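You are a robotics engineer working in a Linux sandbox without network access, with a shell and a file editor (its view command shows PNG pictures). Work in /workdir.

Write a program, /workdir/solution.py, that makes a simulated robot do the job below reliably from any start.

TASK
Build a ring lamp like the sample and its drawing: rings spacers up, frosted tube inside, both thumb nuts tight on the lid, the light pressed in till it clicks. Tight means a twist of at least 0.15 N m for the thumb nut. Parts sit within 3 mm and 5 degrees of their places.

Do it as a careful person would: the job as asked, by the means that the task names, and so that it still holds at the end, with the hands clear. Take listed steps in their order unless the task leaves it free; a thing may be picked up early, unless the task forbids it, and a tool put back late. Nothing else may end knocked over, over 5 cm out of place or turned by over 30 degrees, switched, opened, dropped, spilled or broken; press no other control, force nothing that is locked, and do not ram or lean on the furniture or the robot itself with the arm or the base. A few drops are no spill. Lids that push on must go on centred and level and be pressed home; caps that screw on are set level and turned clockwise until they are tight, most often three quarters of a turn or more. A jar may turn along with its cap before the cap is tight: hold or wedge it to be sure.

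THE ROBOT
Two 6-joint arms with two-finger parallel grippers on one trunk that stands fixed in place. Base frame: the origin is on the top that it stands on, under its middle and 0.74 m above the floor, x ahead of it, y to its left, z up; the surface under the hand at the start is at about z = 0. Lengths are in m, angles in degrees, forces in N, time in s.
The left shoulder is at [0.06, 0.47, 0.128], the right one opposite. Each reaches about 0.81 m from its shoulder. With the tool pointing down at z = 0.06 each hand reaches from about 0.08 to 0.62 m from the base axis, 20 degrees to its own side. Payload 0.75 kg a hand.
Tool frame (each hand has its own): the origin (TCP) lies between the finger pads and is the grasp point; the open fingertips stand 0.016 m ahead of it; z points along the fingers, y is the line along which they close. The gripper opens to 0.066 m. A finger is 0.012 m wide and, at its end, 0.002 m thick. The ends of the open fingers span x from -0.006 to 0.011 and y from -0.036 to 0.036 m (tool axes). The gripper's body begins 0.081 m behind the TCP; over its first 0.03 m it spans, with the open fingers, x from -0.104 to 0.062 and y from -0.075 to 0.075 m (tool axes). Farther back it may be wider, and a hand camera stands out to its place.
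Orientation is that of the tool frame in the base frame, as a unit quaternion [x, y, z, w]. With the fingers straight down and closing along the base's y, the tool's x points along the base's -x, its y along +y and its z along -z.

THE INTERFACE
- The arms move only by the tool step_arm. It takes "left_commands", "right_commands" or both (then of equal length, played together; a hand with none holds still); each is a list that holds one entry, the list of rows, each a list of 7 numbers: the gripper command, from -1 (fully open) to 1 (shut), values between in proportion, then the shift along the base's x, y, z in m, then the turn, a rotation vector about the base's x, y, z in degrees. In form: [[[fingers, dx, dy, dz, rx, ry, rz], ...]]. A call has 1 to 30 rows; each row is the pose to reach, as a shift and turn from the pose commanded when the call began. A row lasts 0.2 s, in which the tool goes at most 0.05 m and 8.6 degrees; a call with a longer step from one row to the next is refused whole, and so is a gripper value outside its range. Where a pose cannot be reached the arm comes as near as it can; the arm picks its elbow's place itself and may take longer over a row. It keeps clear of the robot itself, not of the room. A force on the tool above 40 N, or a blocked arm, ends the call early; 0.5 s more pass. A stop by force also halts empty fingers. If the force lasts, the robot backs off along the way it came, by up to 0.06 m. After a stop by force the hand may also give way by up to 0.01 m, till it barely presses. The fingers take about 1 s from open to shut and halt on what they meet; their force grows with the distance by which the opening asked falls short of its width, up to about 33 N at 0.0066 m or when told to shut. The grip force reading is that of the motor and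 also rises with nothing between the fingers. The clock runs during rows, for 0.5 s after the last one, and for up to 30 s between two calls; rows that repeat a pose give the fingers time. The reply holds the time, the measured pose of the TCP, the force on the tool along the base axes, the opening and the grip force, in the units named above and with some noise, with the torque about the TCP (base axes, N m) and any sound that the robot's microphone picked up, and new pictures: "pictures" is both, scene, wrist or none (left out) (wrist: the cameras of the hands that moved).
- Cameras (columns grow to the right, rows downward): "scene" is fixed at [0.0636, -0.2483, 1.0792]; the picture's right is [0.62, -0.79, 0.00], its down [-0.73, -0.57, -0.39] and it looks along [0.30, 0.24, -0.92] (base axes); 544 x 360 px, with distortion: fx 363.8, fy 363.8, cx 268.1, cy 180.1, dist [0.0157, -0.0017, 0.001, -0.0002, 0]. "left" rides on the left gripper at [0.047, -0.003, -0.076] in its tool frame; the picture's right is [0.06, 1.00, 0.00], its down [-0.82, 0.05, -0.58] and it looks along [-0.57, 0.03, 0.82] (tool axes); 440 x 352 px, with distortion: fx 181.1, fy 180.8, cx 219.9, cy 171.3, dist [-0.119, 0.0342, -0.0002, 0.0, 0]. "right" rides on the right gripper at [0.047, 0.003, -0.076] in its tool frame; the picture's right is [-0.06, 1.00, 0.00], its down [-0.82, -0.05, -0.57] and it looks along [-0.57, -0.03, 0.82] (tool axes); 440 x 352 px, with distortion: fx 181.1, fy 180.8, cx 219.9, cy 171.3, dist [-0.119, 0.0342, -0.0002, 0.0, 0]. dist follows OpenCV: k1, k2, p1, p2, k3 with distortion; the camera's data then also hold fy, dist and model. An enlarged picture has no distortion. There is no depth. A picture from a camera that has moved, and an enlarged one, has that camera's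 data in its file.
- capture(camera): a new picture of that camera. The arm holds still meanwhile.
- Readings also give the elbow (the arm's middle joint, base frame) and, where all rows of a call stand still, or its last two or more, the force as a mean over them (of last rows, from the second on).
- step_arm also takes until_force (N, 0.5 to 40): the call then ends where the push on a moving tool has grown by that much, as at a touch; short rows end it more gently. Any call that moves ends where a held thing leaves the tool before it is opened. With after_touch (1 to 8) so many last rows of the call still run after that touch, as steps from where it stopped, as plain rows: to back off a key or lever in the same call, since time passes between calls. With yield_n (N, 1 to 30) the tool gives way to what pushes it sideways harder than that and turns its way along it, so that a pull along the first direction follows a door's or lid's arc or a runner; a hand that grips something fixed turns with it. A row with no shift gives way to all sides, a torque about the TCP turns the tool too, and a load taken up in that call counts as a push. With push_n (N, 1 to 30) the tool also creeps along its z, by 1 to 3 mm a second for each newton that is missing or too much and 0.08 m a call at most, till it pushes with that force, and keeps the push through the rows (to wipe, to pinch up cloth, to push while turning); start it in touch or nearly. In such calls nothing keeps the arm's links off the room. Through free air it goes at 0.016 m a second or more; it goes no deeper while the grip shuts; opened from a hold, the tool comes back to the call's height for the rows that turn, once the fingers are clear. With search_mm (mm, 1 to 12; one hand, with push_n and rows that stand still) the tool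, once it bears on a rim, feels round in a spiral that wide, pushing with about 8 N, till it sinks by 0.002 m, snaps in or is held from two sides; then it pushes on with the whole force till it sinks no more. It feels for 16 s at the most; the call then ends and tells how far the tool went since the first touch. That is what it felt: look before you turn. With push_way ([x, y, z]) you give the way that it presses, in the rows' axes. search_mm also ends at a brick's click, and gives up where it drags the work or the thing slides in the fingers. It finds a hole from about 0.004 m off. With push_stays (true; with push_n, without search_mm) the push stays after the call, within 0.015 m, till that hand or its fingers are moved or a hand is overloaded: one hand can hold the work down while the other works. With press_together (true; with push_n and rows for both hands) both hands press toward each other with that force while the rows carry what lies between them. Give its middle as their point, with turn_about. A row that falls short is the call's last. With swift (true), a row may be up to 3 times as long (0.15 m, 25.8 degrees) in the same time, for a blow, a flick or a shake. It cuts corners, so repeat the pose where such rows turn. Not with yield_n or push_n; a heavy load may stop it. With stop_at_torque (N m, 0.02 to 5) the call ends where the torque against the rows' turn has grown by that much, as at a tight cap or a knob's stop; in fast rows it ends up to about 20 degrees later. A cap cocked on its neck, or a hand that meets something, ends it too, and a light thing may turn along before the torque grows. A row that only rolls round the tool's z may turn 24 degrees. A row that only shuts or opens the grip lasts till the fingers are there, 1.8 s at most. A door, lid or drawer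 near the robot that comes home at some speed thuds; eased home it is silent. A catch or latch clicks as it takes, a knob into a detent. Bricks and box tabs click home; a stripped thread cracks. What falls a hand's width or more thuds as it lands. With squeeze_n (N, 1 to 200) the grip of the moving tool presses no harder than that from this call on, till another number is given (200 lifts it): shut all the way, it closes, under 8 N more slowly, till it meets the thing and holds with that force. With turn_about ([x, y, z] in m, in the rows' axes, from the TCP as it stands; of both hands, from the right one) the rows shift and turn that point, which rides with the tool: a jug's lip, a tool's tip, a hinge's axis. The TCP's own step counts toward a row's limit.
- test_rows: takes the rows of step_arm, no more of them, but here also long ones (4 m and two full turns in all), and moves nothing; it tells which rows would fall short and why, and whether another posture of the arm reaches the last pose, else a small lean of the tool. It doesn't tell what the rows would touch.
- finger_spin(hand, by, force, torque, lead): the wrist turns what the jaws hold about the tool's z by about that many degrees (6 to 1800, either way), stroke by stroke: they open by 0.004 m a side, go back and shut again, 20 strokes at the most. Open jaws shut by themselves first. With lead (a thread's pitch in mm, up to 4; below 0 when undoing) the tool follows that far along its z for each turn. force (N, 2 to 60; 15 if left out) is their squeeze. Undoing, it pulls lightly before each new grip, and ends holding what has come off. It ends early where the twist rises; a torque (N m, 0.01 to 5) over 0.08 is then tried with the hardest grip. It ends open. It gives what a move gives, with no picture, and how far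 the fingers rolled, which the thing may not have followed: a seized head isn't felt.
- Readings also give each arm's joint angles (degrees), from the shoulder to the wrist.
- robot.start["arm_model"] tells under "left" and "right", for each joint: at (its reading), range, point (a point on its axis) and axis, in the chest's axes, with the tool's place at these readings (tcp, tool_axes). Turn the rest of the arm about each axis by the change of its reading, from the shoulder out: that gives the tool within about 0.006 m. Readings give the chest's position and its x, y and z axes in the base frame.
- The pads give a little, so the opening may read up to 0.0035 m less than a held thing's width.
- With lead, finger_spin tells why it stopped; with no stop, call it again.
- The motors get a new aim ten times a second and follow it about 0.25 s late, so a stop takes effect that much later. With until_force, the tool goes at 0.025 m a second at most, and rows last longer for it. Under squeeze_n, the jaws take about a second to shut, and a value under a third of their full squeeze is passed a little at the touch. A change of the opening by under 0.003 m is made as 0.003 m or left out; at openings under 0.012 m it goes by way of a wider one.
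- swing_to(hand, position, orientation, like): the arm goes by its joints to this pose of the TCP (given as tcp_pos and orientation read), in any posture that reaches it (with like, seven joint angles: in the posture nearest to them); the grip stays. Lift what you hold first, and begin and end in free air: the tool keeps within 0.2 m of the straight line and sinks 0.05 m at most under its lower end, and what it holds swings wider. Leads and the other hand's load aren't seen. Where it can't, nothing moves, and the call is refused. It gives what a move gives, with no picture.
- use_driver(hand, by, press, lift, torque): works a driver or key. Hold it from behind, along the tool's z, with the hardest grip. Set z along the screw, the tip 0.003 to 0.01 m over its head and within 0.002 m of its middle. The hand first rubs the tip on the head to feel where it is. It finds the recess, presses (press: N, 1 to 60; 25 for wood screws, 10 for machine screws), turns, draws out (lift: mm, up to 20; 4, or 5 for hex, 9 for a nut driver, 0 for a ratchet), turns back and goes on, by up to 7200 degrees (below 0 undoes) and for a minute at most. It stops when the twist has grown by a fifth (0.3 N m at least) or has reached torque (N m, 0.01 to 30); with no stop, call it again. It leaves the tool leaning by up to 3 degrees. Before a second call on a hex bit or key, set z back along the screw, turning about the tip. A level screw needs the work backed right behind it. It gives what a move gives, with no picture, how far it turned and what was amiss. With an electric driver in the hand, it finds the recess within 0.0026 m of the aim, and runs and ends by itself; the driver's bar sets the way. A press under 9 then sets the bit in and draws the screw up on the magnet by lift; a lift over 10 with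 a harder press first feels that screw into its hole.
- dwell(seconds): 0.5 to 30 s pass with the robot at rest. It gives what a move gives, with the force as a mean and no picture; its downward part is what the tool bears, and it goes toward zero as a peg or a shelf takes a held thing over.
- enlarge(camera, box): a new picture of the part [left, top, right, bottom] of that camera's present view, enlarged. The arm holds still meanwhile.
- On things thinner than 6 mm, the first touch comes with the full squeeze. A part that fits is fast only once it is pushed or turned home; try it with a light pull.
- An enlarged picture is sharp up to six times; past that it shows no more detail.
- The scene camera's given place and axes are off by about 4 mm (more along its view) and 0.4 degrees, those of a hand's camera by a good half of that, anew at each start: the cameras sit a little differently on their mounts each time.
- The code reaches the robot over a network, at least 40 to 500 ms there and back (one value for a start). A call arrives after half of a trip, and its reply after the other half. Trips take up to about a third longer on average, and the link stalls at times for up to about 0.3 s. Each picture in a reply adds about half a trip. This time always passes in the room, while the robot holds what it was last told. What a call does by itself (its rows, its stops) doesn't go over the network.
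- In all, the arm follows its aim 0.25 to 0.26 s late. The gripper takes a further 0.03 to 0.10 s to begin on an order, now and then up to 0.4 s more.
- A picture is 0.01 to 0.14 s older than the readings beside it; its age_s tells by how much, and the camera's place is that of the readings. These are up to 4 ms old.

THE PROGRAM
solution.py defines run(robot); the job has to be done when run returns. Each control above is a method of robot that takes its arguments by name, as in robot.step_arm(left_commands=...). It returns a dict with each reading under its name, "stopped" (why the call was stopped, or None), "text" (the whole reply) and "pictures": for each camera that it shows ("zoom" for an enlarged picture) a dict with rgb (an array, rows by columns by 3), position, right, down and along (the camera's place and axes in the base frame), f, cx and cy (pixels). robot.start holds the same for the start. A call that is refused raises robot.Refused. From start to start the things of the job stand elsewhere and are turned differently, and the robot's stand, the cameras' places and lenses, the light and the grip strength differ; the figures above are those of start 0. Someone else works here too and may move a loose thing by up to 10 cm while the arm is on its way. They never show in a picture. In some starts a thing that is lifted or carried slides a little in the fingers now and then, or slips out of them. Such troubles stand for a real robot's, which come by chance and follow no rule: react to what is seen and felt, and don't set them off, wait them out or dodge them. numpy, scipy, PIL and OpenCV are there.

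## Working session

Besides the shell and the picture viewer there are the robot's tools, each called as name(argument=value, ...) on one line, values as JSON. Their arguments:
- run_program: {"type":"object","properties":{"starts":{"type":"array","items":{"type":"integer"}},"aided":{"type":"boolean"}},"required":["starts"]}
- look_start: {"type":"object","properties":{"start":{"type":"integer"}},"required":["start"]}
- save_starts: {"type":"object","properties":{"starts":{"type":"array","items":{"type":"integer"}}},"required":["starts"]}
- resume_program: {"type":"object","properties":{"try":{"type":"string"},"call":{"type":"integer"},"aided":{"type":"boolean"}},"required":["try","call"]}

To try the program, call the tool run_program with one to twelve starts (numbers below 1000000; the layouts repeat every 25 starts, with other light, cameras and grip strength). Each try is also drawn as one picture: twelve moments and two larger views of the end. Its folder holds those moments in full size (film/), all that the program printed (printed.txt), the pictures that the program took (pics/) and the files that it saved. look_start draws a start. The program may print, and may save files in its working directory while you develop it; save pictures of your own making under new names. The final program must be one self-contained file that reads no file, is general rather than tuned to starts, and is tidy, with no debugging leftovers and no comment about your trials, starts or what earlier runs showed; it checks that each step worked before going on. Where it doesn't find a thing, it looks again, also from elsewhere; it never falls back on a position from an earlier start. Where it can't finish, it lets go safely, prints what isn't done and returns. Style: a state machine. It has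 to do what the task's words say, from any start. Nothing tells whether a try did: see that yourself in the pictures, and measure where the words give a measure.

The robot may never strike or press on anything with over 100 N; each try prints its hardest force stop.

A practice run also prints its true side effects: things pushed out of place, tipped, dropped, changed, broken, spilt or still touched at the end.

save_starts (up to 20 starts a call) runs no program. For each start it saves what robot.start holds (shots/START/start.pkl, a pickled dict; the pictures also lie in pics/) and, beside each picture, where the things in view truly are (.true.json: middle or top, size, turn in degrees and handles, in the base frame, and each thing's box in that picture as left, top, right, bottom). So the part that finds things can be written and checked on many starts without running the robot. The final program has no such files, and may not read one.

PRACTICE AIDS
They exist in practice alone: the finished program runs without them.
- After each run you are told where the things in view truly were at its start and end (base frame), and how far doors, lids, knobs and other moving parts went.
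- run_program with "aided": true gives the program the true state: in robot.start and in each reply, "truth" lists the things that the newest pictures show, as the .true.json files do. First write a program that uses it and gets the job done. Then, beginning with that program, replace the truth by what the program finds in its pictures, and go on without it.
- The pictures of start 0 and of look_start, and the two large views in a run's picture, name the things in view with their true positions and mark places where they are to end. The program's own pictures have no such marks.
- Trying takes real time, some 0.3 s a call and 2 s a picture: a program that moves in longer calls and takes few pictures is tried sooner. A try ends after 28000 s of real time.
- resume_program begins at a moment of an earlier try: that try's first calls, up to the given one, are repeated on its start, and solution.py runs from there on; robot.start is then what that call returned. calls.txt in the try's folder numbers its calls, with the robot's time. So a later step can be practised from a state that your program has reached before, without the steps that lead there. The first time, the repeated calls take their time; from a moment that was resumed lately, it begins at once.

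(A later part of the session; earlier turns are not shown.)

```bash
cd /workdir && cat src/p4_plan.py
```

```text
# ------------------------------------------------------------ parts and places

@dataclass(eq=False)
class Part:
    """A thing of some kind, and the pose of its top."""
    kind: str
    pose: Pose

    @property
    def middle(self):
        return self.pose.place(-HEIGHT[self.kind] / 2 * UP)

    def overlaps(self, other):
        return apart(self.middle, other.middle) < 0.8 * (RADIUS[self.kind] + RADIUS[other.kind])


def fit_loose(views, kind, pose, radius):
    """The pose of a part that lies on the bench within this distance of a place. A close view tells a ring's sides."""
    if kind == "base":
        pose = seek(views, {"glow": circle(BASE_RADIUS, 72)}, pose, FLAT, radius).pose
        return fit_pose(views, base_outline, pose @ level(0, 0, 0, rod_yaw(views, pose)), FLAT_TURNING)
    spread = np.array([0.02, 0.02, 0.002, 0.01, 0.01, 1e-6]) if len(views) == 1 else FLAT
    if kind in DRUMS and not pose.upright:
        return fit_pose(views, body_outline(kind), pose, FLAT_TURNING, radius)
    if kind in DRUMS:
        return seek(views, OUTLINES[kind], pose, spread, radius)
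    pose = seek(views, plate_outline(kind), pose if pose.upright else pose @ underside(kind), spread, radius).pose
    fit = fit_pose(views, OUTLINES[kind], pose @ level(0, 0, 0, hole_yaw(views, pose)), np.r_[spread[:5], 0.1])
    if kind in RING_RADIUS and len(views) == 1 and not shows_spacers(views[0], fit.pose):
        fit.pose = fit.pose @ underside(kind)
    return fit


def fit_fallen(views, kind, pose):
    """The pose of a part that has fallen near a place: a plate may lean on something, the others may lie any way."""
    if kind in PLATE_RADIUS:
        tips = [(0, 0, 0), *(12 * DEG * heading(angle * DEG) for angle in range(0, 360, 60))]
        fits = [fit_pose(views, plate_outline(kind), Pose(pose.p, turn(tip)), FREE, 0.008) for tip in tips]
    else:
        ends = [Pose((*pose.p[:2], HEIGHT[kind] / 2), turn((angle, 0, 0))) for angle in (0, np.pi)]
        sides = [level(*pose.p[:2], RADIUS[kind], angle * DEG) @ Pose(R=turn((np.pi / 2, 0, 0)))
                 for angle in range(0, 360, 15)]
        fits = [fit_pose(views, body_outline(kind), middle @ Pose(HEIGHT[kind] / 2 * UP), FLAT_TURNING,
                         RADIUS[kind] / 3) for middle in ends + sides]
    return max(fits, key=lambda fit: fit.count * fit.share)


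def best_views(views, point):
    return sorted((view for view in views if view.shows(point)), key=lambda view: view.coarseness(point))[:5]


def recognise(views, kinds):
    """The parts of these kinds that stand on the bench, best first."""
    found = []
    for score, kind, pose in detect(views, kinds, least=0.42):
        near = best_views(views, pose.p)
        if near and (score > 0.68 or kind in ("tube", "light")) and not any(map(Part(kind, pose).overlaps, found)):
            fit = fit_loose(near, kind, pose, 0.018 if kind == "light" else 0.004)
            if fit.share > 0.35: note("seen", kind, round(score, 2), pp(fit.pose), round(fit.share, 2), fit.count)  # dev
            if fit.share > (0.6 if kind == "light" else 0.55) and fit.count > 30:
                found.append(Part(kind, fit.pose))
    return found


def recognise_fallen(views, kind):
    """The parts of a kind that lie otherwise than they should."""
    found = []
    for score, _, pose in detect(views, [kind], least=0.55, patterns=FALLEN_PATTERNS)[:8]:
        near = best_views(views, pose.p)
        if near and not any(map(Part(kind, pose).overlaps, found)):
            fit = fit_fallen(near, kind, pose)
            note("fallen", kind, round(score, 2), pp(fit.pose), round(fit.share, 2), fit.count)  # dev
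            if fit.share > 0.55 and fit.count > 60:
                found.append(Part(kind, fit.pose))
    return [part for part in found if not part.pose.upright or part.pose.p[2] > HEIGHT[kind] + 0.003]


def fit_held(view, kind, pose):
    """The pose of a part in the fingers.

    One picture hardly tells a nut's height, so that is kept unless the nut has clearly slid.
    The tube's lean is told by its far end, seen through it.
    """
    turning = 0.1 if kind in PLATE_RADIUS else 1e-6
    top = seek([view], OUTLINES[kind], pose, [0.01, 0.01, 0.005, turning, turning, turning], 0.008)
    if kind == "nut":
        kept = seek([view], OUTLINES[kind], pose, [0.01, 0.01, 0.0005, turning, turning, turning], 0.008)
        return top if top.share > kept.share + 0.14 else kept
    if kind != "tube" or not pose.upright:
        return top
    foot = fit_pose([view], {"dark": TUBE_END}, top.pose @ level(0, 0, -TUBE_LENGTH), FLAT, 0.012)
    axes = turn(cross(top.pose.R[:, 2], unit(top.pose.p - foot.pose.p))) @ top.pose.R
    note("foot", round(foot.share, 2))  # dev
    return Fit(Pose(top.pose.p, axes), top.share, top.count) if foot.share > 0.55 else top


# The lamp's parts in their order, in the axes of the base's top. The rods lie on its x axis.
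LID_TOP = len(RING_ORDER) * RING_PITCH + PLATE_THICKNESS
STEPS = [*(Part(kind, level(0, 0, i * RING_PITCH + PLATE_THICKNESS)) for i, kind in enumerate(RING_ORDER)),
         Part("tube", level(0, 0, TUBE_LENGTH)),
         Part("lid", level(0, 0, LID_TOP)),
         *(Part("nut", level(side * ROD_OFFSET, 0, LID_TOP + NUT_HEIGHT)) for side in (1, -1)),
         Part("light", level(0, 0, LID_TOP + LIGHT_HEAD))]


def face_outline(plate):
    """The face of a plate in the lamp. The lowest ring's near rim does not show against the base."""
    face = plate_outline(plate.kind)["glow"]
    return lambda camera: {"glow": face[:, (((camera - face[0]) * face[1]).sum(1) > 0.015) | (plate is not STEPS[0])]}


def lamp_outline(steps):
    """The lamp with these parts on it: its uppermost plate, and its rods or the nuts on them."""
    plate = ([Part("base", Pose())] + [step for step in steps if step.kind in PLATE_RADIUS])[-1]
    nuts = [moved(NUT_FACE, step.pose.p) for step in steps if step.kind == "nut"]
    height, rods = plate.pose.p[2], (1, -1)[len(nuts):]
    tips = [np.array([rod * ROD_OFFSET, 0, ROD_LENGTH - 0.0007]) for rod in rods]

    def outline(camera):
        ends = joined(*nuts, *[moved(drum_border(camera - tip, ROD_RADIUS, min(0.022, tip[2] - height), 12, False), tip)
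                               for tip in tips])
        if plate.kind == "base":
            return {**base_outline(camera), "colour": ends}
        inner, outer = bore_of(plate.kind), PLATE_RADIUS[plate.kind]
        face = circle(outer, 72) if len(steps) == len(STEPS) else face_outline(plate)(camera - height * UP)["glow"]
        return {"glow": joined(moved(face, height * UP), rod_sides(camera, height, inner, outer, rods)), "colour": ends}

    return outline


def fit_lamp(views, steps, pose):
    """The pose of the lamp, which may have been shoved and turned a little."""
    outline = lamp_outline(steps)
    pose = seek(views, outline, pose, FLAT_TURNING, 0.028).pose
    fits = {angle: fit_pose(views, outline, pose @ level(0, 0, 0, angle * DEG), FLAT_TURNING)
            for angle in range(-39, 40, 3)}
    return fits[max(fits, key=lambda angle: fits[angle].count - abs(angle) / 3)]


def mouth_of(step):
    """The pose in which a part just touches what it goes onto or into."""
    floor = {"tube": LID_TOP - RING_PITCH, "light": LID_TOP}.get(step.kind, ROD_LENGTH)
    return level(*step.pose.p[:2], floor + HEIGHT[step.kind])


def fit_placed(views, step, lamp):
    """The pose of a part that was left on the lamp, anywhere between its seat and its mouth."""
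    outline = face_outline(step) if step.kind in PLATE_RADIUS else OUTLINES[step.kind]
    outline = {"blue": TUBE_END} if step.kind == "tube" else outline
    spread = FREE if step.kind in PLATE_RADIUS else UPRIGHT
    best = Fit(lamp, 0.0, 0)
    for height in np.arange(0, mouth_of(step).p[2] - step.pose.p[2] + 0.004, 0.004):
        fit = fit_pose(views, outline, (lamp @ step.pose).shifted(height * UP), spread)
        best = max(best, fit, key=lambda f: f.count)
        if best.share > 0.65:
            break
    return best


def drum_points(radius, height, step=0.004):
    """Points on the top and the side of a cylinder whose top lies at the origin."""
    rings = [(r, 0) for r in np.arange(step / 2, radius, step)] + [(radius, z) for z in np.arange(0, height, step)]
    return np.concatenate([circle(r, int(2 * np.pi * r / step) + 3, -z * UP)[0] for r, z in rings])


def points_of(part):
    points = drum_points(RADIUS[part.kind], HEIGHT[part.kind])
    if part.kind == "base":
        rod = drum_points(ROD_RADIUS, ROD_LENGTH)
        points = np.concatenate([points] + [rod + (side * ROD_OFFSET, 0, ROD_LENGTH) for side in (-1, 1)])
    return part.pose.place(points)


def fixture_points():
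    """The front of the drawing, its stand and the sample, and the robot's own posts."""
    y, z = np.mgrid[-0.25:0.42:0.008, 0:0.4:0.008].reshape(2, -1)
    card = y > -0.03
    front = np.c_[np.where(card, 0.543 + 0.45 * np.maximum(z - 0.09, 0), 0.555), y, z]
    feet = (np.abs(y - 0.04) < 0.02) | (np.abs(y - 0.35) < 0.02)
    posts = [drum_points(radius, height, 0.008) + (x, y, height) for x, y, radius, height in (
        (0, 0, 0.06, 0.4), (0.06, 0.47, 0.06, 0.17), (0.06, -0.47, 0.06, 0.17),
        (0.06, 0.47, 0.1, 0.02), (0.06, -0.47, 0.1, 0.02))]
    return np.concatenate([front[np.where(card, feet | (z > 0.075), z < 0.24)], *posts])


FIXTURES = fixture_points()


# ------------------------------------------------------------------- planning

HOVER = 0.04


def block(x, y, z):
    return loft((z[0], x, y), (z[1], x, y))


HAND_BODY = [block((-0.023, 0.023), (-0.078, 0.078), (-0.073, -0.1)),
             block((0.02, 0.065), (-0.012, 0.012), (-0.072, -0.095)),
             block((-0.116, 0), (-0.028, 0.028), (-0.096, -0.142)),
             block((-0.042, 0.042), (-0.042, 0.042), (-0.1, -0.23))]


class Shape:
    """Convex bodies that move with the tool."""

    def __init__(self, bodies):
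        self.faces = [np.unique(ConvexHull(body).equations.round(6), axis=0) for body in bodies]
        corners = np.concatenate(bodies)
        self.low, self.high = corners.min(0) - 0.02, corners.max(0) + 0.02

    @classmethod
    def of_hand(cls, opening):
        return cls(HAND_BODY + [(part + (0, opening / 2, 0)) * (1, side, 1)
                                for part in FINGER_PARTS for side in (-1, 1)])

    @classmethod
    def of_part(cls, kind, held):
        rim = circle(RADIUS[kind], 16)[0]
        return cls([held.place(np.concatenate([rim, rim - HEIGHT[kind] * UP]))])

    def clearance(self, way, points):
        """How near the bodies come to the points on a way of straight lines (0.02 m at most)."""
        least = 0.02
        for start, end in zip(way, way[1:] or way):
            for place in np.linspace(start.p, end.p, int(np.linalg.norm(end.p - start.p) / 0.015) + 2):
                local = (points - place) @ start.R
                local = local[((local > self.low) & (local < self.high)).all(1)]
                for faces in self.faces if len(local) else []:
                    least = min(least, (local @ faces[:, :3].T + faces[:, 3]).max(1).min())
                if least < 0:
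                    return least
        return least


@dataclass
class Grasp:
    """The tool's pose in a part's axes, the width that it grips, and how little it is liked."""
    tool: Pose
    width: float
    cost: float

    @property
    def opening(self):
        return min(self.width + 0.018, FULL_OPENING)

    @property
    def from_below(self):
        return self.tool.R[2, 2] > 0


def leaning(lean):
    """The tool's axes, closing along x and leaning about it, and how far its tips then reach below the TCP."""
    return turn((lean, 0, 0)) @ turn(np.pi / 2 * UP) @ DOWN, FINGERTIP * np.cos(lean) + 0.006 * abs(np.sin(lean))


def grasps_for(kind):
    """Plates are taken by their wall, best astride a rod hole; the other parts from outside."""
    grasps = []
    if kind in PLATE_RADIUS:
        inner, outer = bore_of(kind), PLATE_RADIUS[kind]
        for angle, flip, lean in itertools.product(range(-75, 91, 15), (0, np.pi), range(-40, 41, 10)):
            axes, tips = leaning(lean * DEG)
            tool = Pose((0, -(FINGERTIP - 0.004) * axes[1, 2], tips - PLATE_THICKNESS + 0.001), axes)
            tool = level(0, 0, 0, angle * DEG) @ level((inner + outer) / 2, 0, 0, flip) @ tool
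            grasps.append(Grasp(tool, outer - inner, abs(angle) / 60 + (lean / 20) ** 2))
    else:
        depth, liked = {"tube": (0.018, -30), "nut": (0.0135, 0), "light": (0.017, 0)}[kind]
        for lean in range(-45, 46, 5):
            axes, tips = leaning(lean * DEG)
            tool = Pose((0, -(axes @ (PAD_MIDDLE, 0, FINGERTIP - 0.008))[1], tips - depth), axes)
            grasps.append(Grasp(tool, 2 * RADIUS[kind], ((lean - liked) / 15) ** 2))
    return sorted(grasps, key=lambda grasp: grasp.cost)


GRASPS = {step.kind: grasps_for(step.kind) for step in STEPS}
GRASPS_FROM_BELOW = {kind: [Grasp(underside(kind) @ grasp.tool, grasp.width, grasp.cost) for grasp in grasps]
                     for kind, grasps in GRASPS.items()}


def turns_of(kind, pose):
    """The poses of a part that look alike."""
    return [pose @ level(0, 0, 0, angle * DEG) for angle in range(0, 360, 180 if kind in PLATE_RADIUS else 15)]


def raised(pose, height):
    return Pose((*pose.p[:2], max(height, pose.p[2])), pose.R)


def strain(arm, poses):
    """How awkward the arm stands in these poses; infinite where it can't."""
    worst = 0.0
    for pose in poses:
        q = arm.chain.joints_for(pose)
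        if q is None:
            return np.inf
        worst = max(worst, (max(50 * DEG - q[2], 0) / (25 * DEG)) ** 2 + 0.3 * (q[5] / np.pi) ** 2 + (q[3] / 2) ** 2)
    return worst


def crowding(gap):
    return np.inf if gap < 0.002 else 2 * (max(0.012 - gap, 0) / 0.01) ** 2


@dataclass
class Route:
    """Where a part lies or goes, the tool's way from there up to a safe height, and its cost."""
    pose: Pose
    way: list
    cost: float


NO_ROUTE = Route(Pose(), [], np.inf)


def route_from_bench(arm, kind, poses, grasp, obstacles):
    """The best way to take a part off the bench with this grasp, or to set it down there."""
    hand, load = Shape.of_hand(grasp.opening), Shape.of_part(kind, grasp.tool.inverse())
    obstacles = obstacles[np.linalg.norm(obstacles - poses[0].p, axis=1) < 0.4]
    best = NO_ROUTE
    for pose in poses:
        tool = pose @ grasp.tool
        above = tool.shifted(HOVER * UP)
        if tool.R[2, 2] > -0.55 or (kind in DRUMS and abs(tool.R[2, 1]) > 0.13):
            continue
        if tool.place(np.concatenate(HAND_BODY))[:, 2].min() < 0.012 or strain(arm, [above]) >= best.cost:
            continue
        near = crowding(hand.clearance([tool, above], obstacles))
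        for pull in (0, 0.025, 0.05, 0.075, 0.1) if near < best.cost else ():
            back = above.shifted(pull * unit((arm.chain.shoulder - tool.p) * (1, 0.5, 0)))
            way = [back, raised(back, SAFE_HEIGHT + max(tool.p[2] - 0.02, 0))]
            cost = near + 4 * pull + strain(arm, [tool, *way])
            if (cost < best.cost and load.clearance(way, obstacles) > 0.006
                    and hand.clearance([above, *way], obstacles) > 0.006):
                best = Route(pose, way, cost)
    return best


def route_to_lamp(arm, step, lamp, grasp, obstacles):
    """The best way to bring a part over its place in the lamp, by way of a pose from which that place shows."""
    hand, best = Shape.of_hand(grasp.width + 0.012), NO_ROUTE
    depth = min(mouth_of(step).p[2] - step.pose.p[2] - 0.008, 0.08 if step.kind == "tube" else 0.02)
    for mouth in turns_of(step.kind, lamp @ mouth_of(step)):
        tool = mouth @ grasp.tool
        way = [tool.shifted((ROD_LENGTH + 0.025 + HEIGHT[step.kind] - mouth_of(step).p[2]) * UP)]
        if step.kind == "tube":
            way.append(way[0].shifted(0.11 * unit((arm.chain.shoulder - tool.p) * (1, 1, 0))))
        elif step.kind not in PLATE_RADIUS:
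            way.append(way[0].shifted(-1.5 * RADIUS[step.kind] * unit(tool.R[:, 0] * (1, 1, 0))))
        cost = strain(arm, way)
        if cost < best.cost:
            cost += crowding(hand.clearance([tool.shifted(-depth * UP), tool], obstacles))
        if cost < best.cost:
            best = Route(mouth, way, cost)
    return best


@dataclass(eq=False)
class Plan:
    arm: Arm
    part: Part
    grasp: Grasp
    source: Route
    target: Route
    doubt: float

    @property
    def cost(self):
        return self.grasp.cost + self.source.cost + self.target.cost + self.doubt

    @property
    def to_lamp(self):
        return self.target.pose.p[2] > BASE_TOP + ROD_LENGTH and not self.grasp.from_below


def upright_over(arm, point, contact, elbow=30 * DEG):
    """The most upright pose, with the elbow bent this much, that brings a point of the tool to a point of the room."""
    bearing = np.arctan2(*(point - arm.chain.shoulder)[1::-1])
    for lean in range(30):
        axes = turn(bearing * UP) @ turn((0, -lean * DEG, 0)) @ DOWN
        q = arm.chain.joints_for(Pose(point - axes @ contact, axes))
        if q is not None and q[2] > elbow:
            break
    return Pose(point - axes @ contact, axes)


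def viewpoint(arm, point, azimuth, tip, distance):
    """The tool's pose that shows a point clear of the fingers, seen from this bearing and this far off the vertical."""
    axes = turn(azimuth * UP) @ turn((0, tip - 22 * DEG, 0)) @ turn(np.pi * UP) @ DOWN
    camera = point + distance * (np.sin(tip) * heading(azimuth) + np.cos(tip) * UP)
    return Pose(camera - axes @ arm.chain.mount.p, axes)
```

```bash
cd /workdir && sed -n 1,330p src/p5_job.py
```

```text
# -------------------------------------------------------------------- the job

# Where the hands look from: x, y to the arm's own side, z, and yaw, roll and pitch in degrees.
STATIONS = [(0.26, 0.33, 0.22, 60, -25, -25), (0.26, 0.15, 0.22, 60, 25, -25), (0.26, 0.02, 0.25, 60, -15, 15),
            (0.32, 0.05, 0.23, 0, 0, 0), (0.20, 0.19, 0.22, 15, -25, 25), (0.28, 0.25, 0.20, -60, 25, -25),
            (0.36, 0.11, 0.25, -120, 25, -25), (0.25, 0.04, 0.25, -150, -25, -25), (0.28, 0.24, 0.20, -165, 25, -25),
            (0.38, 0.33, 0.19, -135, -15, 25), (0.30, 0.45, 0.22, -30, 10, 20), (0.38, 0.42, 0.22, 0, 0, 0),
            (0.24, 0.52, 0.30, 70, 0, 0), (0.38, 0.50, 0.30, 165, 0, 0), (0.39, 0.14, 0.24, 170, 0, -20)]
PARKING, WAITING = (0.27, 0.40, 0.25), (0.25, 0.25, 0.3)
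MEETING = (0.25, 0.0, 0.3)  # where one hand passes a part to the other
PATIENCE = 45  # so many states may pass before the next part has to sit in its place
LEAST_SHARE = 0.5
ELBOW_ROOM = 0.19
NUT_GRIP, NUT_OPENING = np.array([0.001, 0, 0.0085]), 0.038
NUT_STROKE = 140 * DEG   # how far the wrist rolls to either side
NUT_STIFFNESS = 0.26     # N m for each radian past the seat
TIGHT_TWIST = 0.2        # N m; the 0.15 that is asked for, with a margin
ACROSS = np.array([1, 1, 0, 1, 1, 1])  # all of a twist but its height


def search_offset(count):
    """A small shift and turn, wider the more tries have failed."""
    size = np.sqrt(max(count - 1, 0) / 8)
    return size * np.r_[0.0012 * heading(2.4 * count), 0, 0, DEG * np.sin(1.7 * count)]


class Job:
    """The state machine. Each state is a method that returns the next one."""

    def __init__(self, robot):
        self.robot = robot
        self.arms = [Arm(robot, hand) for hand in HANDS]
        self.loose = []            # the parts on the bench
        self.lamp = None           # the pose of the base's top
        self.lamp_seen_by = None   # the arm that measured it last
        self.done = 0              # how many parts sit in their places
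        self.plan = None           # how the present part is moved
        self.held = None           # its pose in the tool's axes while it is held
        self.at_lamp = False       # whether it has been taken to the lamp
        self.fastened = False      # whether it has been tightened or pressed home
        self.hanging = None        # where it was seen above its seat
        self.bias = np.zeros(6)    # what is added to the aim in its strokes
        self.failed = []           # the plans for it that came to nothing
        self.tours = 0
        self.patience = PATIENCE

    def run(self):
        state = self.survey
        state = getattr(self, "first", state)  # dev
        while state and self.patience > 0:
            self.patience -= 1
            state = self.attempt(state)
        if state:
            self.attempt(self.recover)
        if self.done < len(STEPS):
            print("Not done: these parts are not in place:", ", ".join(step.kind for step in STEPS[self.done:]))

    def attempt(self, state):
        enter(self, state)  # dev
        try:
            return state()
        except (Setback, self.robot.Refused) as setback:
            print(f"Setback: {setback}")
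            note("SETBACK", setback)  # dev
            self.failed += [self.plan] if self.plan and self.plan not in self.failed else []
            return self.recover

    # What is known of the bench.

    @property
    def step(self):
        return STEPS[self.done]

    @property
    def seat(self):
        return self.lamp @ self.step.pose

    @property
    def built(self):
        return [Part("base", self.lamp)] + [Part(s.kind, self.lamp @ s.pose) for s in STEPS[:self.done]]

    @property
    def lamp_points(self):
        return np.concatenate([points_of(part) for part in self.built])

    def obstacles(self, but):
        return np.concatenate([FIXTURES] + [points_of(part) for part in self.built + self.loose if part is not but])

    # Looking.

    def tour(self):
        """Look over the bench with one hand after the other, each time from other places."""
        shift, sightings = min(self.tours, 1) * 0.02 * heading(2.4 * self.tours), []
        self.tours += 1
        for arm in self.arms:
            for station in STATIONS:
                pose = arm.station(*station)
                view = arm.look_from(pose.shifted(shift) if strain(arm, [pose.shifted(shift)]) < np.inf else pose)
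                sightings.append(Sighting(arm.chain, view.q, view, {}))
            self.park(arm)
        return sightings

    def take_stock(self, views):
        """Note the loose parts that the pictures show, and the base while it is bare."""
        for view in views if self.done else ():
            view.hide(self.lamp_points)
        found = recognise(views, {step.kind for step in STEPS[self.done:]} | (set() if self.done else {"base"}))
        self.loose = [part for part in found if part.kind != "base"]
        if not self.done:
            base = next((part.pose for part in found if part.kind == "base"), None)
            if not base:
                raise Setback("the base is not to be seen")
            self.lamp = base if base.R[1, 0] > 0 else base @ level(0, 0, 0, np.pi)

    def look_at_lamp(self, steps):
        """Two pictures of the lamp's top from different sides."""
        arm = self.plan.arm
        top = self.lamp.place(max((step.pose.p[2] for step in steps if step.kind != "tube"), default=0) * UP)
        bearing = np.arctan2(*(arm.chain.shoulder - top)[1::-1])
        arm.ask_opening(FULL_OPENING)
        views = []
        for side in (-1, 1):
            poses = [viewpoint(arm, top, bearing + side * arm.side * swing * DEG, tip * DEG, distance)
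                     for swing in (40, 25, 10) for tip in (30, 40, 50) for distance in (0.17, 0.2, 0.23, 0.27, 0.3)]
            poses = (pose for pose in poses if pose.p[2] > SAFE_HEIGHT + 0.005 and strain(arm, [pose]) < np.inf)
            views.append(arm.look_from(next(poses, arm.station(*STATIONS[2]))))
        return views

    def locate_lamp(self, views, steps):
        """Measure where the lamp stands with these parts on it. Tells whether it was seen so."""
        fit = fit_lamp(views, steps, self.lamp)
        note("lamp", self.lamp.twist_to(fit.pose) * U, round(fit.share, 2), fit.count, tr(self, "x"), round(fit.pose.yaw / DEG - 180, 1))  # dev
        for i, v in enumerate(views): overlay(f"lamp{self.done}_{i}", v, [(lamp_outline(steps), fit.pose)])  # dev
        if fit.share > LEAST_SHARE:
            self.lamp, self.lamp_seen_by = fit.pose, self.plan.arm
        return fit.share > LEAST_SHARE

    def measure(self, view):
        """See how the part lies in the fingers, and leave it out of the picture."""
        kind = self.plan.part.kind
        fit = fit_held(view, kind, view.tool @ self.held)
        note("in hand", (view.tool @ self.held).twist_to(fit.pose) * U, round(fit.share, 2), fit.count)  # dev
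        overlay(f"held{self.done}", view, [(OUTLINES[kind], fit.pose)] + [(TUBE_END, fit.pose @ level(0, 0, -TUBE_LENGTH))] * (kind == "tube"))  # dev
        if fit.share < 0.4:
            raise Setback(f"the {kind} is not seen in the fingers")
        self.held = view.tool.inverse() @ fit.pose
        view.hide(fit.pose.place(drum_points(RADIUS[kind] + 0.002, HEIGHT[kind])))
        return view

    # Planning.

    def best_plan(self, parts, destination, grasps=GRASPS):
        """The cheapest way to take one of these parts to where destination(arm, part, grasp) leads, or None."""
        plans = []
        for part, arm in itertools.product(parts, self.arms):
            obstacles = self.obstacles(but=part)
            for grasp in grasps[part.kind]:
                if any(plan.cost < grasp.cost for plan in plans):
                    break
                source = route_from_bench(arm, part.kind, turns_of(part.kind, part.pose), grasp, obstacles)
                target = destination(arm, part, grasp) if source.way else source
                doubt = sum(0.3 + (plan.grasp is grasp) for plan in self.failed if plan.arm is arm)
                plans += [Plan(arm, part, grasp, source, target, doubt)] if target.way else []
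        return min(plans, key=lambda plan: plan.cost, default=None)

    def to_lamp(self, arm, part, grasp):
        return route_to_lamp(arm, self.step, self.lamp, grasp, self.lamp_points) if part.pose.upright else NO_ROUTE

    def to_other_hand(self, arm, part, grasp):
        """The route to where the part's top faces the other hand."""
        hand, obstacles, best = Shape.of_hand(grasp.opening), self.obstacles(but=part), NO_ROUTE
        for angle in range(0, 360, 45):
            pose = Pose(MEETING, turn((arm.side * np.pi / 2, 0, 0)) @ turn(angle * DEG * UP))
            way = [pose @ grasp.tool]
            cost = strain(arm, way) + crowding(hand.clearance(way, obstacles))
            best = Route(pose, way, cost) if cost < best.cost else best
        return best

    def to_free_spot(self, arm, part, grasp):
        """The route to the roomiest place in easy reach of this arm, clear of the lamp and of far parts' ways out."""
        obstacles = self.obstacles(but=part)
        lanes = [points_of(other) - (0.1, 0, 0) for other in self.loose if other.pose.p[0] > 0.48]
        spots = np.array([spot for spot in itertools.product(np.arange(0.16, 0.45, 0.02), np.arange(-0.4, 0.41, 0.02))
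                          if 0.25 < apart(spot, arm.chain.shoulder) < 0.45
                          and apart(spot, self.lamp.p) > ELBOW_ROOM + 0.02])
        room = cKDTree(np.concatenate([obstacles, *lanes])[:, :2]).query(spots)[0] - RADIUS[part.kind]
        poses = turns_of(part.kind, level(*spots[np.argmax(room)], HEIGHT[part.kind]))
        return route_from_bench(arm, part.kind, poses, grasp, obstacles) if room.max() > 0.025 else NO_ROUTE

    # Handling.

    def park(self, arm):
        arm.ask_opening(FULL_OPENING)
        if apart(arm.tool.p, arm.station(*PARKING).p) > 0.02:
            arm.travel(arm.station(*PARKING), speed=0.2)
            arm.swing(arm.joints(arm.station(*PARKING)))

    def make_way(self):
        for arm in self.arms:
            if arm is not self.plan.arm:
                self.park(arm)

    def set_down(self, route):
        """Stand the held part on the bench and draw the hand away."""
        arm, target = self.plan.arm, route.pose @ self.held.inverse()
        arm.travel(*route.way[::-1], target.shifted(HOVER * UP), target.shifted(0.015 * UP))
        arm.settle(target.shifted(0.015 * UP), 0.003, 2)
        arm.slide((target.p[2] - 0.002 - arm.tool.p[2]) * UP)
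        arm.set_fingers(self.plan.grasp.opening)
        self.held, self.at_lamp = None, False
        arm.slide(HOVER * UP)
        arm.move(*route.way)

    def mouth(self):
        """Where the present part meets the lamp, turned as planned."""
        return min(turns_of(self.step.kind, self.lamp @ mouth_of(self.step)),
                   key=lambda pose: np.linalg.norm(pose.twist_to(self.plan.target.pose)))

    def stroke(self, mouth, end, lift=0.0, **options):
        """Lower the held part to this height over its mouth, after lifting it if asked. Returns how it then lies."""
        arm = self.plan.arm
        target = mouth @ self.held.inverse()
        start = arm.chain.actual(arm.goal).p[2] - target.p[2] + lift
        aims = [arm.aim.shifted(lift * UP)] * 2 if lift else []
        for height in np.linspace(start, end, int(abs(start - end) / 0.003) + 2)[0 if lift else 1:]:
            arm.goal = arm.chain.solve(target.shifted(height * UP), arm.goal, bounded=False)[0]
            aims.append(arm.aim_for(arm.goal).nudged(self.bias))
        arm.play(aims + aims[-1:], **options)
        miss = mouth.twist_to(arm.tool @ self.held)
        note("stroke", round(end * 1e3, 1), round(lift * 1e3), miss * U, self.bias * U, arm.force)  # dev
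        return miss

    def take_aim(self, mouth):
        """Learn in free air by how much the arm misses when it comes down."""
        self.bias = np.zeros(6)
        for gain, lift in ((0.9, 0), (0.6, 0.014)):
            self.bias -= gain * (self.stroke(mouth, 0.009, lift) - (0, 0, 0.009, 0, 0, 0))

    def enter(self, mouth, depth):
        """Feel the held part into its mouth by light strokes, till it sinks by half this depth."""
        arm = self.plan.arm
        self.take_aim(mouth)
        for tried in range(9 if self.step.kind == "tube" else 18):
            if tried % 3 == 2:
                arm.slide(0.02 * UP, rest=2, pictures="wrist")
                self.measure(arm.view())
            aim = mouth.nudged(search_offset(tried))
            miss = self.stroke(aim, -depth, 0.02 * (tried > 0 and tried % 3 != 2))
            if miss[2] > -depth / 2 and abs(miss[2]) > 0.001 and np.hypot(*miss[:2]) < 0.0015:
                self.bias[2] = max(self.bias[2] - max(miss[2], 0.003), -0.01)
                miss = self.stroke(aim, -depth)
            if miss[2] < -depth / 2:
                return miss
            self.bias -= 0.6 * miss * ACROSS
        raise Setback(f"the {self.step.kind} does not go in")

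    def floor(self, mouth, held):
        """How far below its mouth the hand can follow a part that it holds so."""
        hand, lamp = Shape.of_hand(self.plan.grasp.width + 0.012), self.lamp_points
        floor = self.step.pose.p[2] - mouth_of(self.step).p[2]
        while floor < 0 and hand.clearance([mouth.shifted(floor * UP) @ held.inverse()], lamp) < 0.003:
            floor += 0.001
        return floor

    def take_hold(self, plan, target, pose, back=UP):
        """Come in from just behind the target and shut the fingers on the part that lies in this pose."""
        arm, grasp = plan.arm, plan.grasp
        arm.settle(target.shifted(0.02 * back), 0.002, 3)
        arm.slide(((target.p - arm.tool.p) @ back + 0.003) * back)
        arm.settle(target, 0.0015, 3)
        arm.set_fingers(0, squeeze_n=25 if plan.part.kind == "tube" else 200)
        note("opening", arm.opening, round(grasp.width, 4), target.twist_to(arm.tool) * U)  # dev
        if abs(arm.opening - grasp.width) > 0.005:
            arm.set_fingers(grasp.opening)
            arm.slide(HOVER * back)
            return False
        self.plan, self.held = plan, arm.tool.inverse() @ pose
        self.held.p[1] = grasp.tool.inverse().p[1]
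        return True

    def let_go(self):
        arm = self.plan.arm
        arm.set_fingers(self.plan.grasp.width + 0.012)
        self.held = None
        arm.rise(SAFE_HEIGHT)

    def grip_nut(self, nut):
        """Centre the fingers on a nut by the last picture and shut them. Its pose is brought up to date."""
        arm = self.plan.arm
        fit = seek([arm.view()], OUTLINES["nut"], nut.pose, [0.01, 0.01, 0.0015, 1e-6, 1e-6, 1e-6], 0.012)
        note("nut", self.seat.twist_to(fit.pose)[:3] * 1e3, round(fit.share, 2), tr(self))  # dev
        overlay(f"nut{self.done}", arm.view(), [(OUTLINES["nut"], fit.pose)])  # dev
        if fit.share < LEAST_SHARE:
            raise Setback("the nut is not seen on its rod")
        nut.pose, point = fit.pose, np.r_[fit.pose.p[:2], self.seat.p[2] - 0.002]
        axes = turn(cross(arm.tool.R[:, 2], upright_over(arm, point, NUT_GRIP).R[:, 2])) @ arm.tool.R
        arm.settle(Pose(point - axes @ NUT_GRIP, axes), 0.001, 4)
        arm.ease(0, squeeze_n=200)
        return abs(arm.opening - 2 * NUT_RADIUS) < 0.004

    def turn_nut(self, twists, friction):
        """Make one stroke, in turns that get shorter as the twists grow. Tells whether the nut is tight.

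        The hand bears lightly on the nut, so that its thread takes and the lamp keeps still. Where the lamp
        turns along or the fingers slip all the same, a lesser twist that is felt again and again will do.
        """
        arm, angle = self.plan.arm, -NUT_STROKE
        arm.move(arm.tool.shifted(-0.008 * UP))
        while angle < NUT_STROKE - 3 * DEG:
            angle += np.clip((TIGHT_TWIST - max(twists, default=0)) / NUT_STIFFNESS, 5 * DEG, 40 * DEG)
            twists.append(arm.roll(min(angle, NUT_STROKE)) - friction)
            note("   twist", round(angle / DEG), round(twists[-1], 2), round(friction, 3), arm.opening, round(arm.tool.place(NUT_GRIP)[2] * 1e3 - self.seat.p[2] * 1e3, 1), [t[1] for t in tr(self)])  # dev
            if np.sum(np.greater(twists, TIGHT_TWIST)) >= 3 or np.sum(np.greater(twists, 0.85 * TIGHT_TWIST)) >= 7:
                return True
        return False

    # The states.

    def survey(self):
        """Learn the arms' errors and find the parts."""
        for arm in self.arms:
            arm.chain.errors = np.zeros(len(Chain.SPREAD))
            arm.swing(arm.joints(arm.station(*PARKING)))
        sightings = self.tour()
        share = calibrate([arm.chain for arm in self.arms], sightings)
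        note("calibration", share, *[arm.chain.errors[:6] / DEG for arm in self.arms])  # dev
        if share < 0.7:
            raise Setback("the arms' errors could not be learnt")
        self.take_stock([s.view for s in sightings])
        return self.choose
```

```bash
cd /workdir && sed -n 330,600p src/p5_job.py; cat dev/f1.py; cat dev/r.py; cat dev/x2.py; cat dev/wrap.py
```

```text
        return self.choose

    def search(self):
        """Find the loose parts anew, also those that have fallen."""
        views = [s.view for s in self.tour()]
        self.take_stock(views)
        for kind in {step.kind for step in STEPS[self.done:]}:
            for part in recognise_fallen(views, kind):
                self.loose = [other for other in self.loose if apart(other.middle, part.middle) > 0.02] + [part]
        return self.choose

    def choose(self):
        """Choose the next part, the arm and the grasp.

        A light that the growing lamp would wall in, a part that lies badly or one that is in the way
        is first moved to a free spot. One whose top can't be reached goes there by way of the other hand.
        """
        if self.done == len(STEPS):
            return self.finish
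        parts = [part for part in self.loose if part.kind == self.step.kind]
        if not parts:
            self.patience -= PATIENCE // 4
            raise Setback(f"no {self.step.kind} is to be seen")
        walled_in = [part for part in self.loose if part.kind == "light" and self.done < 4
                     and apart(part.pose.p, self.lamp.p) < ELBOW_ROOM]
        neighbours = [other for other in self.loose if apart(other.pose.p, parts[0].pose.p) < 0.2]
        plan = (self.best_plan(walled_in, self.to_free_spot) or self.best_plan(parts, self.to_lamp)
                or self.best_plan(parts, self.to_free_spot)
                or self.best_plan(parts, self.to_other_hand, GRASPS_FROM_BELOW)
                or self.best_plan(neighbours, self.to_free_spot))
        if not plan:
            raise Setback(f"the {self.step.kind} lies where no hand can take it")
        self.plan, self.fastened = plan, False
        note("plan", plan.arm.hand, plan.part.kind, pp(plan.grasp.tool), plan.target.pose.p, np.array([plan.grasp.cost, plan.source.cost, plan.target.cost]))  # dev
        self.make_way()
        return self.inspect if plan.to_lamp and self.lamp_seen_by is not plan.arm else self.pick

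    def inspect(self):
        """Measure where the lamp stands, with the arm that is to bring the next part."""
        steps = STEPS[:self.done]
        if not self.locate_lamp(self.look_at_lamp(steps), steps):
            raise Setback("the lamp is not where it was")
        return self.pick

    def pick(self):
        """Look at the part twice on the way down, take it and lift it."""
        arm, part, grasp, source = self.plan.arm, self.plan.part, self.plan.grasp, self.plan.source
        arm.ask_opening(grasp.opening)
        pose = source.pose
        arm.travel(*source.way[::-1], (pose @ grasp.tool).shifted(HOVER * UP), rest=3, pictures="wrist")
        for closer in (True, False):
            fit = fit_loose([arm.view()], part.kind, pose, 0.008)
            note("before", pose.twist_to(fit.pose) * U, round(fit.share, 2), fit.count)  # dev
            overlay(f"look{self.done}", arm.view(), [(OUTLINES[part.kind] if fit.pose.upright or part.kind not in DRUMS else body_outline(part.kind), fit.pose)])  # dev
            if fit.share < LEAST_SHARE:
                arm.move(*source.way)
                raise Setback(f"the {part.kind} is not where it was")
            if np.linalg.norm(pose.twist_to(fit.pose)[3:]) > 6 * DEG:
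                arm.move(*source.way)
                part.pose = fit.pose
                return self.choose
            pose = fit.pose
            if closer:
                arm.move((pose @ grasp.tool).shifted(0.02 * UP), rest=3, pictures="wrist")
        if not self.take_hold(self.plan, pose @ grasp.tool, pose):
            arm.move(*source.way)
            raise Setback(f"the fingers did not close on the {part.kind}")
        self.loose.remove(part)
        arm.slide(0.02 * UP)
        arm.move(*source.way)
        return self.hand_over if grasp.from_below else self.bring if self.plan.to_lamp else self.shift

    def hand_over(self):
        """Pass a part that is held from below to the other hand, which takes it by its top, crosswise."""
        giver, part, opening = self.plan.arm, self.plan.part, self.plan.grasp.opening
        taker = next(arm for arm in self.arms if arm is not giver)
        giver.travel(giver.station(*WAITING), *self.plan.target.way)
        options = [(grasp.cost + strain(taker, [pose @ grasp.tool]), pose, grasp)
                   for pose in turns_of(part.kind, giver.tool @ self.held) for grasp in GRASPS[part.kind]
                   if grasp.cost < 2 and abs((pose @ grasp.tool).R[:, 1] @ giver.tool.R[:, 1]) < 0.14]
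        _, pose, grasp = min(options, key=lambda option: option[0])
        back, route = pose.R[:, 2], self.to_free_spot(taker, part, grasp)
        if not route.way:
            raise Setback(f"there is no room to set the {part.kind} down")
        taker.ask_opening(grasp.opening)
        taker.travel(taker.station(*WAITING), (pose @ grasp.tool).shifted(2 * HOVER * back))
        for gap in (HOVER, 0.02):
            taker.move((pose @ grasp.tool).shifted(gap * back), rest=3, pictures="wrist")
            fit = fit_held(taker.view(), part.kind, pose)
            note("offered", pose.twist_to(fit.pose) * U, round(fit.share, 2), fit.count, giver.q / DEG, taker.q / DEG)  # dev
            overlay(f"offered", taker.view(), [(OUTLINES[part.kind], fit.pose)])  # dev
            pose = fit.pose if fit.share > 0.4 else pose
        if not self.take_hold(Plan(taker, part, grasp, route, route, 0), pose @ grasp.tool, pose, back):
            raise Setback(f"the other hand did not close on the {part.kind}")
        giver.set_fingers(opening)
        for arm in (giver, taker):
            arm.slide(2 * HOVER * back * (1 if arm is taker else -1))
            arm.travel(arm.station(*WAITING))
        self.make_way()
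        return self.shift

    def shift(self):
        """Set the part down on its free spot."""
        arm, route = self.plan.arm, self.plan.target
        self.measure(arm.look_from(route.way[-1]))
        self.set_down(route)
        self.loose.append(Part(self.plan.part.kind, route.pose))
        return self.choose

    def bring(self):
        """Carry the part over its place and measure it in the hand, with the lamp where that shows beside it."""
        arm, kind, way = self.plan.arm, self.step.kind, self.plan.target.way
        self.at_lamp, arm.snapped = True, False
        view = self.measure(arm.look_from(way[-1]))
        if kind in PLATE_RADIUS:
            return self.thread
        fit = fit_pose([view], lamp_outline(STEPS[:self.done]), self.lamp, FLAT)
        note("lamp", self.lamp.twist_to(fit.pose) * U, round(fit.share, 2), fit.count)  # dev
        overlay(f"beside{self.done}", view, [(lamp_outline(STEPS[:self.done]), fit.pose)])  # dev
        if fit.share > LEAST_SHARE and fit.count > 30:
            self.lamp = fit.pose
        if kind == "nut":
            tip = level(*self.seat.p[:2], BASE_TOP + ROD_LENGTH)
            fit = fit_pose([view], {"colour": ROD_END}, tip, FLAT, 0.003)
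            note("tip", (fit.pose.p - tip.p) * 1e3, round(fit.share, 2))  # dev
            self.lamp = self.lamp.shifted((fit.share > 0.6) * (fit.pose.p - tip.p))
        arm.move(way[0])
        return self.sink if kind == "tube" else self.set_on

    def thread(self):
        """Thread a ring or the lid onto the rods, and lower it as far as the hand can follow."""
        arm, mouth = self.plan.arm, self.mouth()
        self.enter(mouth, 0.007)
        self.stroke(mouth, self.floor(mouth, self.held), pictures="wrist")
        self.measure(arm.view())
        miss = mouth.twist_to(arm.tool @ self.held)
        if np.hypot(*miss[:2]) > 0.004 or np.hypot(*miss[3:5]) > 5 * DEG:
            raise Setback(f"the {self.step.kind} is not on both rods")
        self.let_go()
        return self.check

    def sink(self):
        """Lower the tube through the rings. Where its foot lands on one, lift it and try a little aside."""
        aim = mouth = self.mouth()
        floor, stalls = self.floor(mouth, self.held), 0
        miss, height = self.enter(mouth, 0.008), -0.008
        while miss[2] > floor + 0.001 and stalls < 24:
            self.bias -= 0.6 * miss * ACROSS
            before, height = miss[2], height - 0.006
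            miss = self.stroke(aim, height)
            if before - miss[2] < 0.0015:
                stalls, height = stalls + 1, height + 0.009
                aim = mouth.shifted(0.0008 * heading(2.4 * stalls))
                miss = self.stroke(aim, height, 0.02)
        if miss[2] > -0.05:
            raise Setback("the tube catches on a ring")
        self.let_go()
        return self.check

    def reseat(self):
        """Take hold of a plate or the tube that hangs above its seat, and lower it anew."""
        arm, grasp, mouth = self.plan.arm, self.plan.grasp, self.mouth()
        pose = Pose(self.hanging, mouth.R)
        target = raised(pose, mouth.p[2] + self.floor(mouth, grasp.tool.inverse())) @ grasp.tool
        arm.ask_opening(grasp.width + 0.012)
        arm.travel(raised(target.shifted(HOVER * UP), SAFE_HEIGHT), target.shifted(0.02 * UP))
        if self.take_hold(self.plan, target, pose):
            aim = mouth.shifted(0.001 * heading(2.4 * self.patience))
            self.stroke(aim, self.floor(mouth, self.held), 0.02 * (self.step.kind == "tube"))
        self.let_go()
        return self.check

    def set_on(self):
        """Set a nut on the tip of its rod, or the light into the lid."""
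        self.enter(self.mouth(), 0.0045)
        self.let_go()
        return self.screw if self.step.kind == "nut" else self.press

    def screw(self):
        """Run the nut down its rod stroke by stroke, till it sits on the lid and the wrist feels it tight."""
        arm = self.plan.arm = min(self.arms, key=lambda arm: (round(apart(arm.chain.shoulder, self.seat.p), 2),
                                                              arm is not self.plan.arm))
        nut, frictions, twists = Part("nut", self.seat.shifted(0.004 * UP)), [], []

        def above(height):
            return upright_over(arm, np.r_[nut.pose.p[:2], self.seat.p[2] + height], NUT_GRIP)

        note("lean", round(above(0).tilt / DEG), arm.hand)  # dev
        self.make_way()
        arm.ask_opening(NUT_OPENING)
        arm.travel(above(0.045), above(0.02))
        arm.settle(above(0.02), 0.002, 3)
        arm.slide((self.seat.p[2] + 0.001 - arm.tool.place(NUT_GRIP)[2]) * UP)
        arm.ease(NUT_OPENING)
        self.fastened = False
        while not self.fastened and len(frictions) < 14:
            frictions.append(arm.roll(-NUT_STROKE, pictures="wrist"))
            gripped = self.grip_nut(nut)
            low = nut.pose.p[2] < self.seat.p[2] + 0.0016
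            self.fastened = gripped and self.turn_nut(twists if low else [], np.median(frictions)) and low
            arm.ease(NUT_OPENING)
            nut.pose = level(*arm.tool.place(NUT_GRIP)[:2], nut.pose.p[2])
        arm.move(above(0.02), above(0.045))
        arm.swing(arm.goal)
        return self.check

    def press(self):
        """Press the light home with two fingertips beside its spot."""
        arm, tips = self.plan.arm, np.array([PAD_MIDDLE, 0, FINGERTIP])
        pose = upright_over(arm, self.seat.p + 0.02 * UP, tips, 45 * DEG)
        arm.ask_opening(0.02)
        arm.move(pose.shifted(0.02 * UP))
        arm.settle(pose, 0.001)
        for force in (12, 20, 29):
            arm.play([arm.aim] * 15, push_n=force, push_way=[0, 0, -1])
            note("pressed", force, (arm.tool.place(tips) - self.seat.p) * 1e3, arm.force, arm.snapped)  # dev
            if arm.snapped:
                break
        self.fastened = arm.snapped or self.patience < PATIENCE / 2
        arm.goal, arm.aim = arm.q, arm.aim_for(arm.q)
        arm.rise(SAFE_HEIGHT + 0.02)
        arm.swing(arm.goal)
        return self.check

    def check(self):
        """See whether the part sits in its place, and fasten it again where it does not."""
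        kind, steps = self.step.kind, STEPS[:self.done + 1]
        views = self.look_at_lamp(steps)
        self.locate_lamp(views, steps) or self.locate_lamp(views, steps[:-1])
        fit = fit_placed(views, self.step, self.lamp)
        miss = self.seat.twist_to(fit.pose)
        note("placed", miss * U, round(fit.share, 2), fit.count)  # dev
        overlay(f"placed{self.done}", views[0], [(OUTLINES[kind], fit.pose)])  # dev
        there = fit.share > LEAST_SHARE and np.hypot(*miss[:2]) < 0.006
        seated = (there and np.hypot(*miss[:2]) < 0.003 and fit.pose.tilt < 4 * DEG
                  and -0.005 < miss[2] < (0.005 if kind == "tube" else 0.0025))
        if there and kind in ("nut", "light") and not (seated and self.fastened):
            return self.screw if kind == "nut" else self.press
        if there and not seated and miss[2] > 0:
            self.hanging = fit.pose.p
            return self.reseat
        self.at_lamp = False
        if not seated:
            raise Setback(f"the {kind} is not in its place")
        self.done, self.patience, self.failed = self.done + 1, PATIENCE, []
        return self.choose

    def recover(self):
        """Draw the hands back, and return what they hold to the bench."""
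        self.lamp_seen_by = None
        for arm in self.arms:
            if self.held and arm is self.plan.arm and arm.opening > 0.008:
                arm.rise(self.plan.target.way[-1].p[2])
                arm.swing(arm.goal)
                with suppress(Setback):
                    self.measure(arm.look_from(self.plan.source.way[-1]))
                self.set_down(self.plan.source)
            else:
                arm.set_fingers(arm.opening + 0.012, 4)
                arm.rise(SAFE_HEIGHT)
                arm.swing(arm.goal)
            self.park(arm)
        self.held = None
        return self.check if self.at_lamp else self.search if self.lamp else self.survey

    def finish(self):
        for arm in self.arms:
            self.park(arm)
import sys; A=sys.argv[1:]; sys.argv=['x']; __name__='<run_path>'; exec(open('/workdir/dev/lib.py').read())
import os,re
def note(*a): print('   ',*a)
def tour_views(run,which=-1):
    L=load(run); txt=open(f'runs/{run}/notes.txt').read()
    m=list(re.finditer(r'\[(\d+)\] t=\d+ step (\d+) (?:search|survey)\n(?:    .*\n)*\[(\d+)\]',txt))[which]
    off=int(re.match(r'\[(\d+)\]',txt)[1])
    cks=sorted(int(f[3:7]) for f in os.listdir(f'runs/{run}') if f.startswith('ck_')); j=ck(run,max(c for c in cks if c<=int(m[3]))); views=[]; truth={}
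    for n in range(int(m[1])+1-off,int(m[3])+1-off):
        r=L[n][2]
        for a in j.arms:
            if a.hand in r.get('pictures',{}): a.read(r); views.append(a.view())
        for t in r.get('truth',[]): truth[t['name'],tuple(t['centre'])]=t
    return j,views,list(truth.values())
if A:
  for x in A:
    run,_,w=x.partition(':'); j,views,truth=tour_views(run,int(w or -1)); print('==',run,len(views),j.done)
    for t in truth:
        if t['centre'][2]<0.06 and abs(t['centre'][1])<0.7 and (t['tilt']>2 or 'ring' in t['name'] and t['centre'][2]>0.009 and apart(t['centre'],j.lamp.p)>0.01): print('  truth',t['name'],t['centre'],t['tilt'])
    for v in views if j.done else (): v.hide(j.lamp_points)
    t0=time.time()
    for kind in sorted({s.kind for s in STEPS[j.done:]}):
        for p in recognise_fallen(views,kind): print('  FOUND',kind,p.middle*1e3,p.pose.R[:,2])
    print(round(time.time()-t0))
RESUME=('038_start17',304,'screw')
_choose=Job.choose
def choose(self):
    if self.done==12:
        for d in (10,11):
            self.done=d; note('RECHECK',d); self.screw()
        return None
    return _choose(self)
Job.choose=choose
def _mod():
    import sys,types; m=types.ModuleType('<run_path>'); m.__dict__.update(globals()); sys.modules['<run_path>']=m
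U=np.repeat([1e3,1/DEG],3)
def note(*a): print('   ',*a,file=open('notes.txt','a'))
def pp(p): return f'{p.p*1e3} {turn_vector(p.R)/DEG}'
def overlay(name,view,items,k=2):
    im=cv2.resize(np.clip(view.rgb,0,255).astype(np.uint8)[...,::-1],None,fx=k,fy=k,interpolation=cv2.INTER_CUBIC).copy()
    im[cv2.resize(view.clear,None,fx=k,fy=k)<0.5,0]=110
    for o,p in items:
        o=o(p.inverse().place(view.pose.p)) if callable(o) else o
        o=joined(*o.values()) if isinstance(o,dict) else o
        for u in view.project(p.place(o[0])): cv2.circle(im,tuple(np.clip((u+0.5)*k*16-8,-1e6,1e6).astype(int).tolist()),12,(0,0,255),-1,cv2.LINE_AA,4)
    cv2.imwrite(f'o{CUR[0].n:04d}_{name}.jpg',im,[cv2.IMWRITE_JPEG_QUALITY,85])
CUR=[None]
def enter(job,state):
    r=job.robot; print(f'[{r.n}] t={r.last["time"]:.0f} step {job.done} {state.__name__}',file=open('notes.txt','a'))
    if state.__name__ in('choose','bring','finish','screw','press','check','recover'):
        _mod(); rep=[a.reply for a in job.arms]
        job.robot=None; job.__dict__.pop('first',0)
        for a in job.arms: a.robot=None; a.reply=None
        pickle.dump((job,state.__name__,r.n),open(f'ck_{r.n:04d}.pkl','wb'))
        job.robot=r
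        for a,x in zip(job.arms,rep): a.robot=r; a.reply=x
def tr(job,name='thumb nut'):
    r=job.robot.last
    return [(t['centre'],t['yaw'],t['tilt']) for t in r.get('truth',[]) if t['name'] in (name,'lamp base') and t['centre'][2]>0.05]
RESUME=None
def run(robot):
    import traceback
    r=Logged(robot); CUR[0]=r
    try:
        if RESUME:
            _mod(); job,name,r.n=pickle.load(open(f'/workdir/runs/{RESUME[0]}/ck_{RESUME[1]:04d}.pkl','rb')); job.robot=r
            for a in job.arms: a.robot=r; a.__dict__.setdefault('snapped',False); a.read(robot.start)
            for k,v in dict(lamp_seen_by=None,at_lamp=False,fastened=False,tours=1,failed=[]).items(): job.__dict__.setdefault(k,v)
            job.patience=PATIENCE; job.first=getattr(job,RESUME[2] if len(RESUME)>2 else name); job.run()
        else: Job(r).run()
    except Exception: print(traceback.format_exc()[-1500:])
    finally: r.save(); print('cpu',round(_time.process_time()))
# ------------------------------------------------------------------ dev wrapper
import pickle, os, time as _time
np.set_printoptions(linewidth=200, suppress=True, precision=2)
class Logged:
    def __init__(s, robot, start=None):
        s._r=robot; s.start=start or robot.start; s.Refused=robot.Refused; s.log=[('start',{},s.start)]; s.n=0; s.last=robot.start
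    def __getattr__(s,name):
        if name.startswith('_'): raise AttributeError(name)
        f=getattr(s._r,name)
        def g(**kw):
            s.n+=1; r=f(**kw); s.log.append((name,kw,r))
            if 'time' in r: s.last=r
            return r
        return g
    def save(s): pickle.dump(s.log,open('log.pkl','wb'))
def Rx(d): return turn([d*DEG,0,0])
def Ry(d): return turn([0,d*DEG,0])
def Rz(d): return turn([0,0,d*DEG])
```

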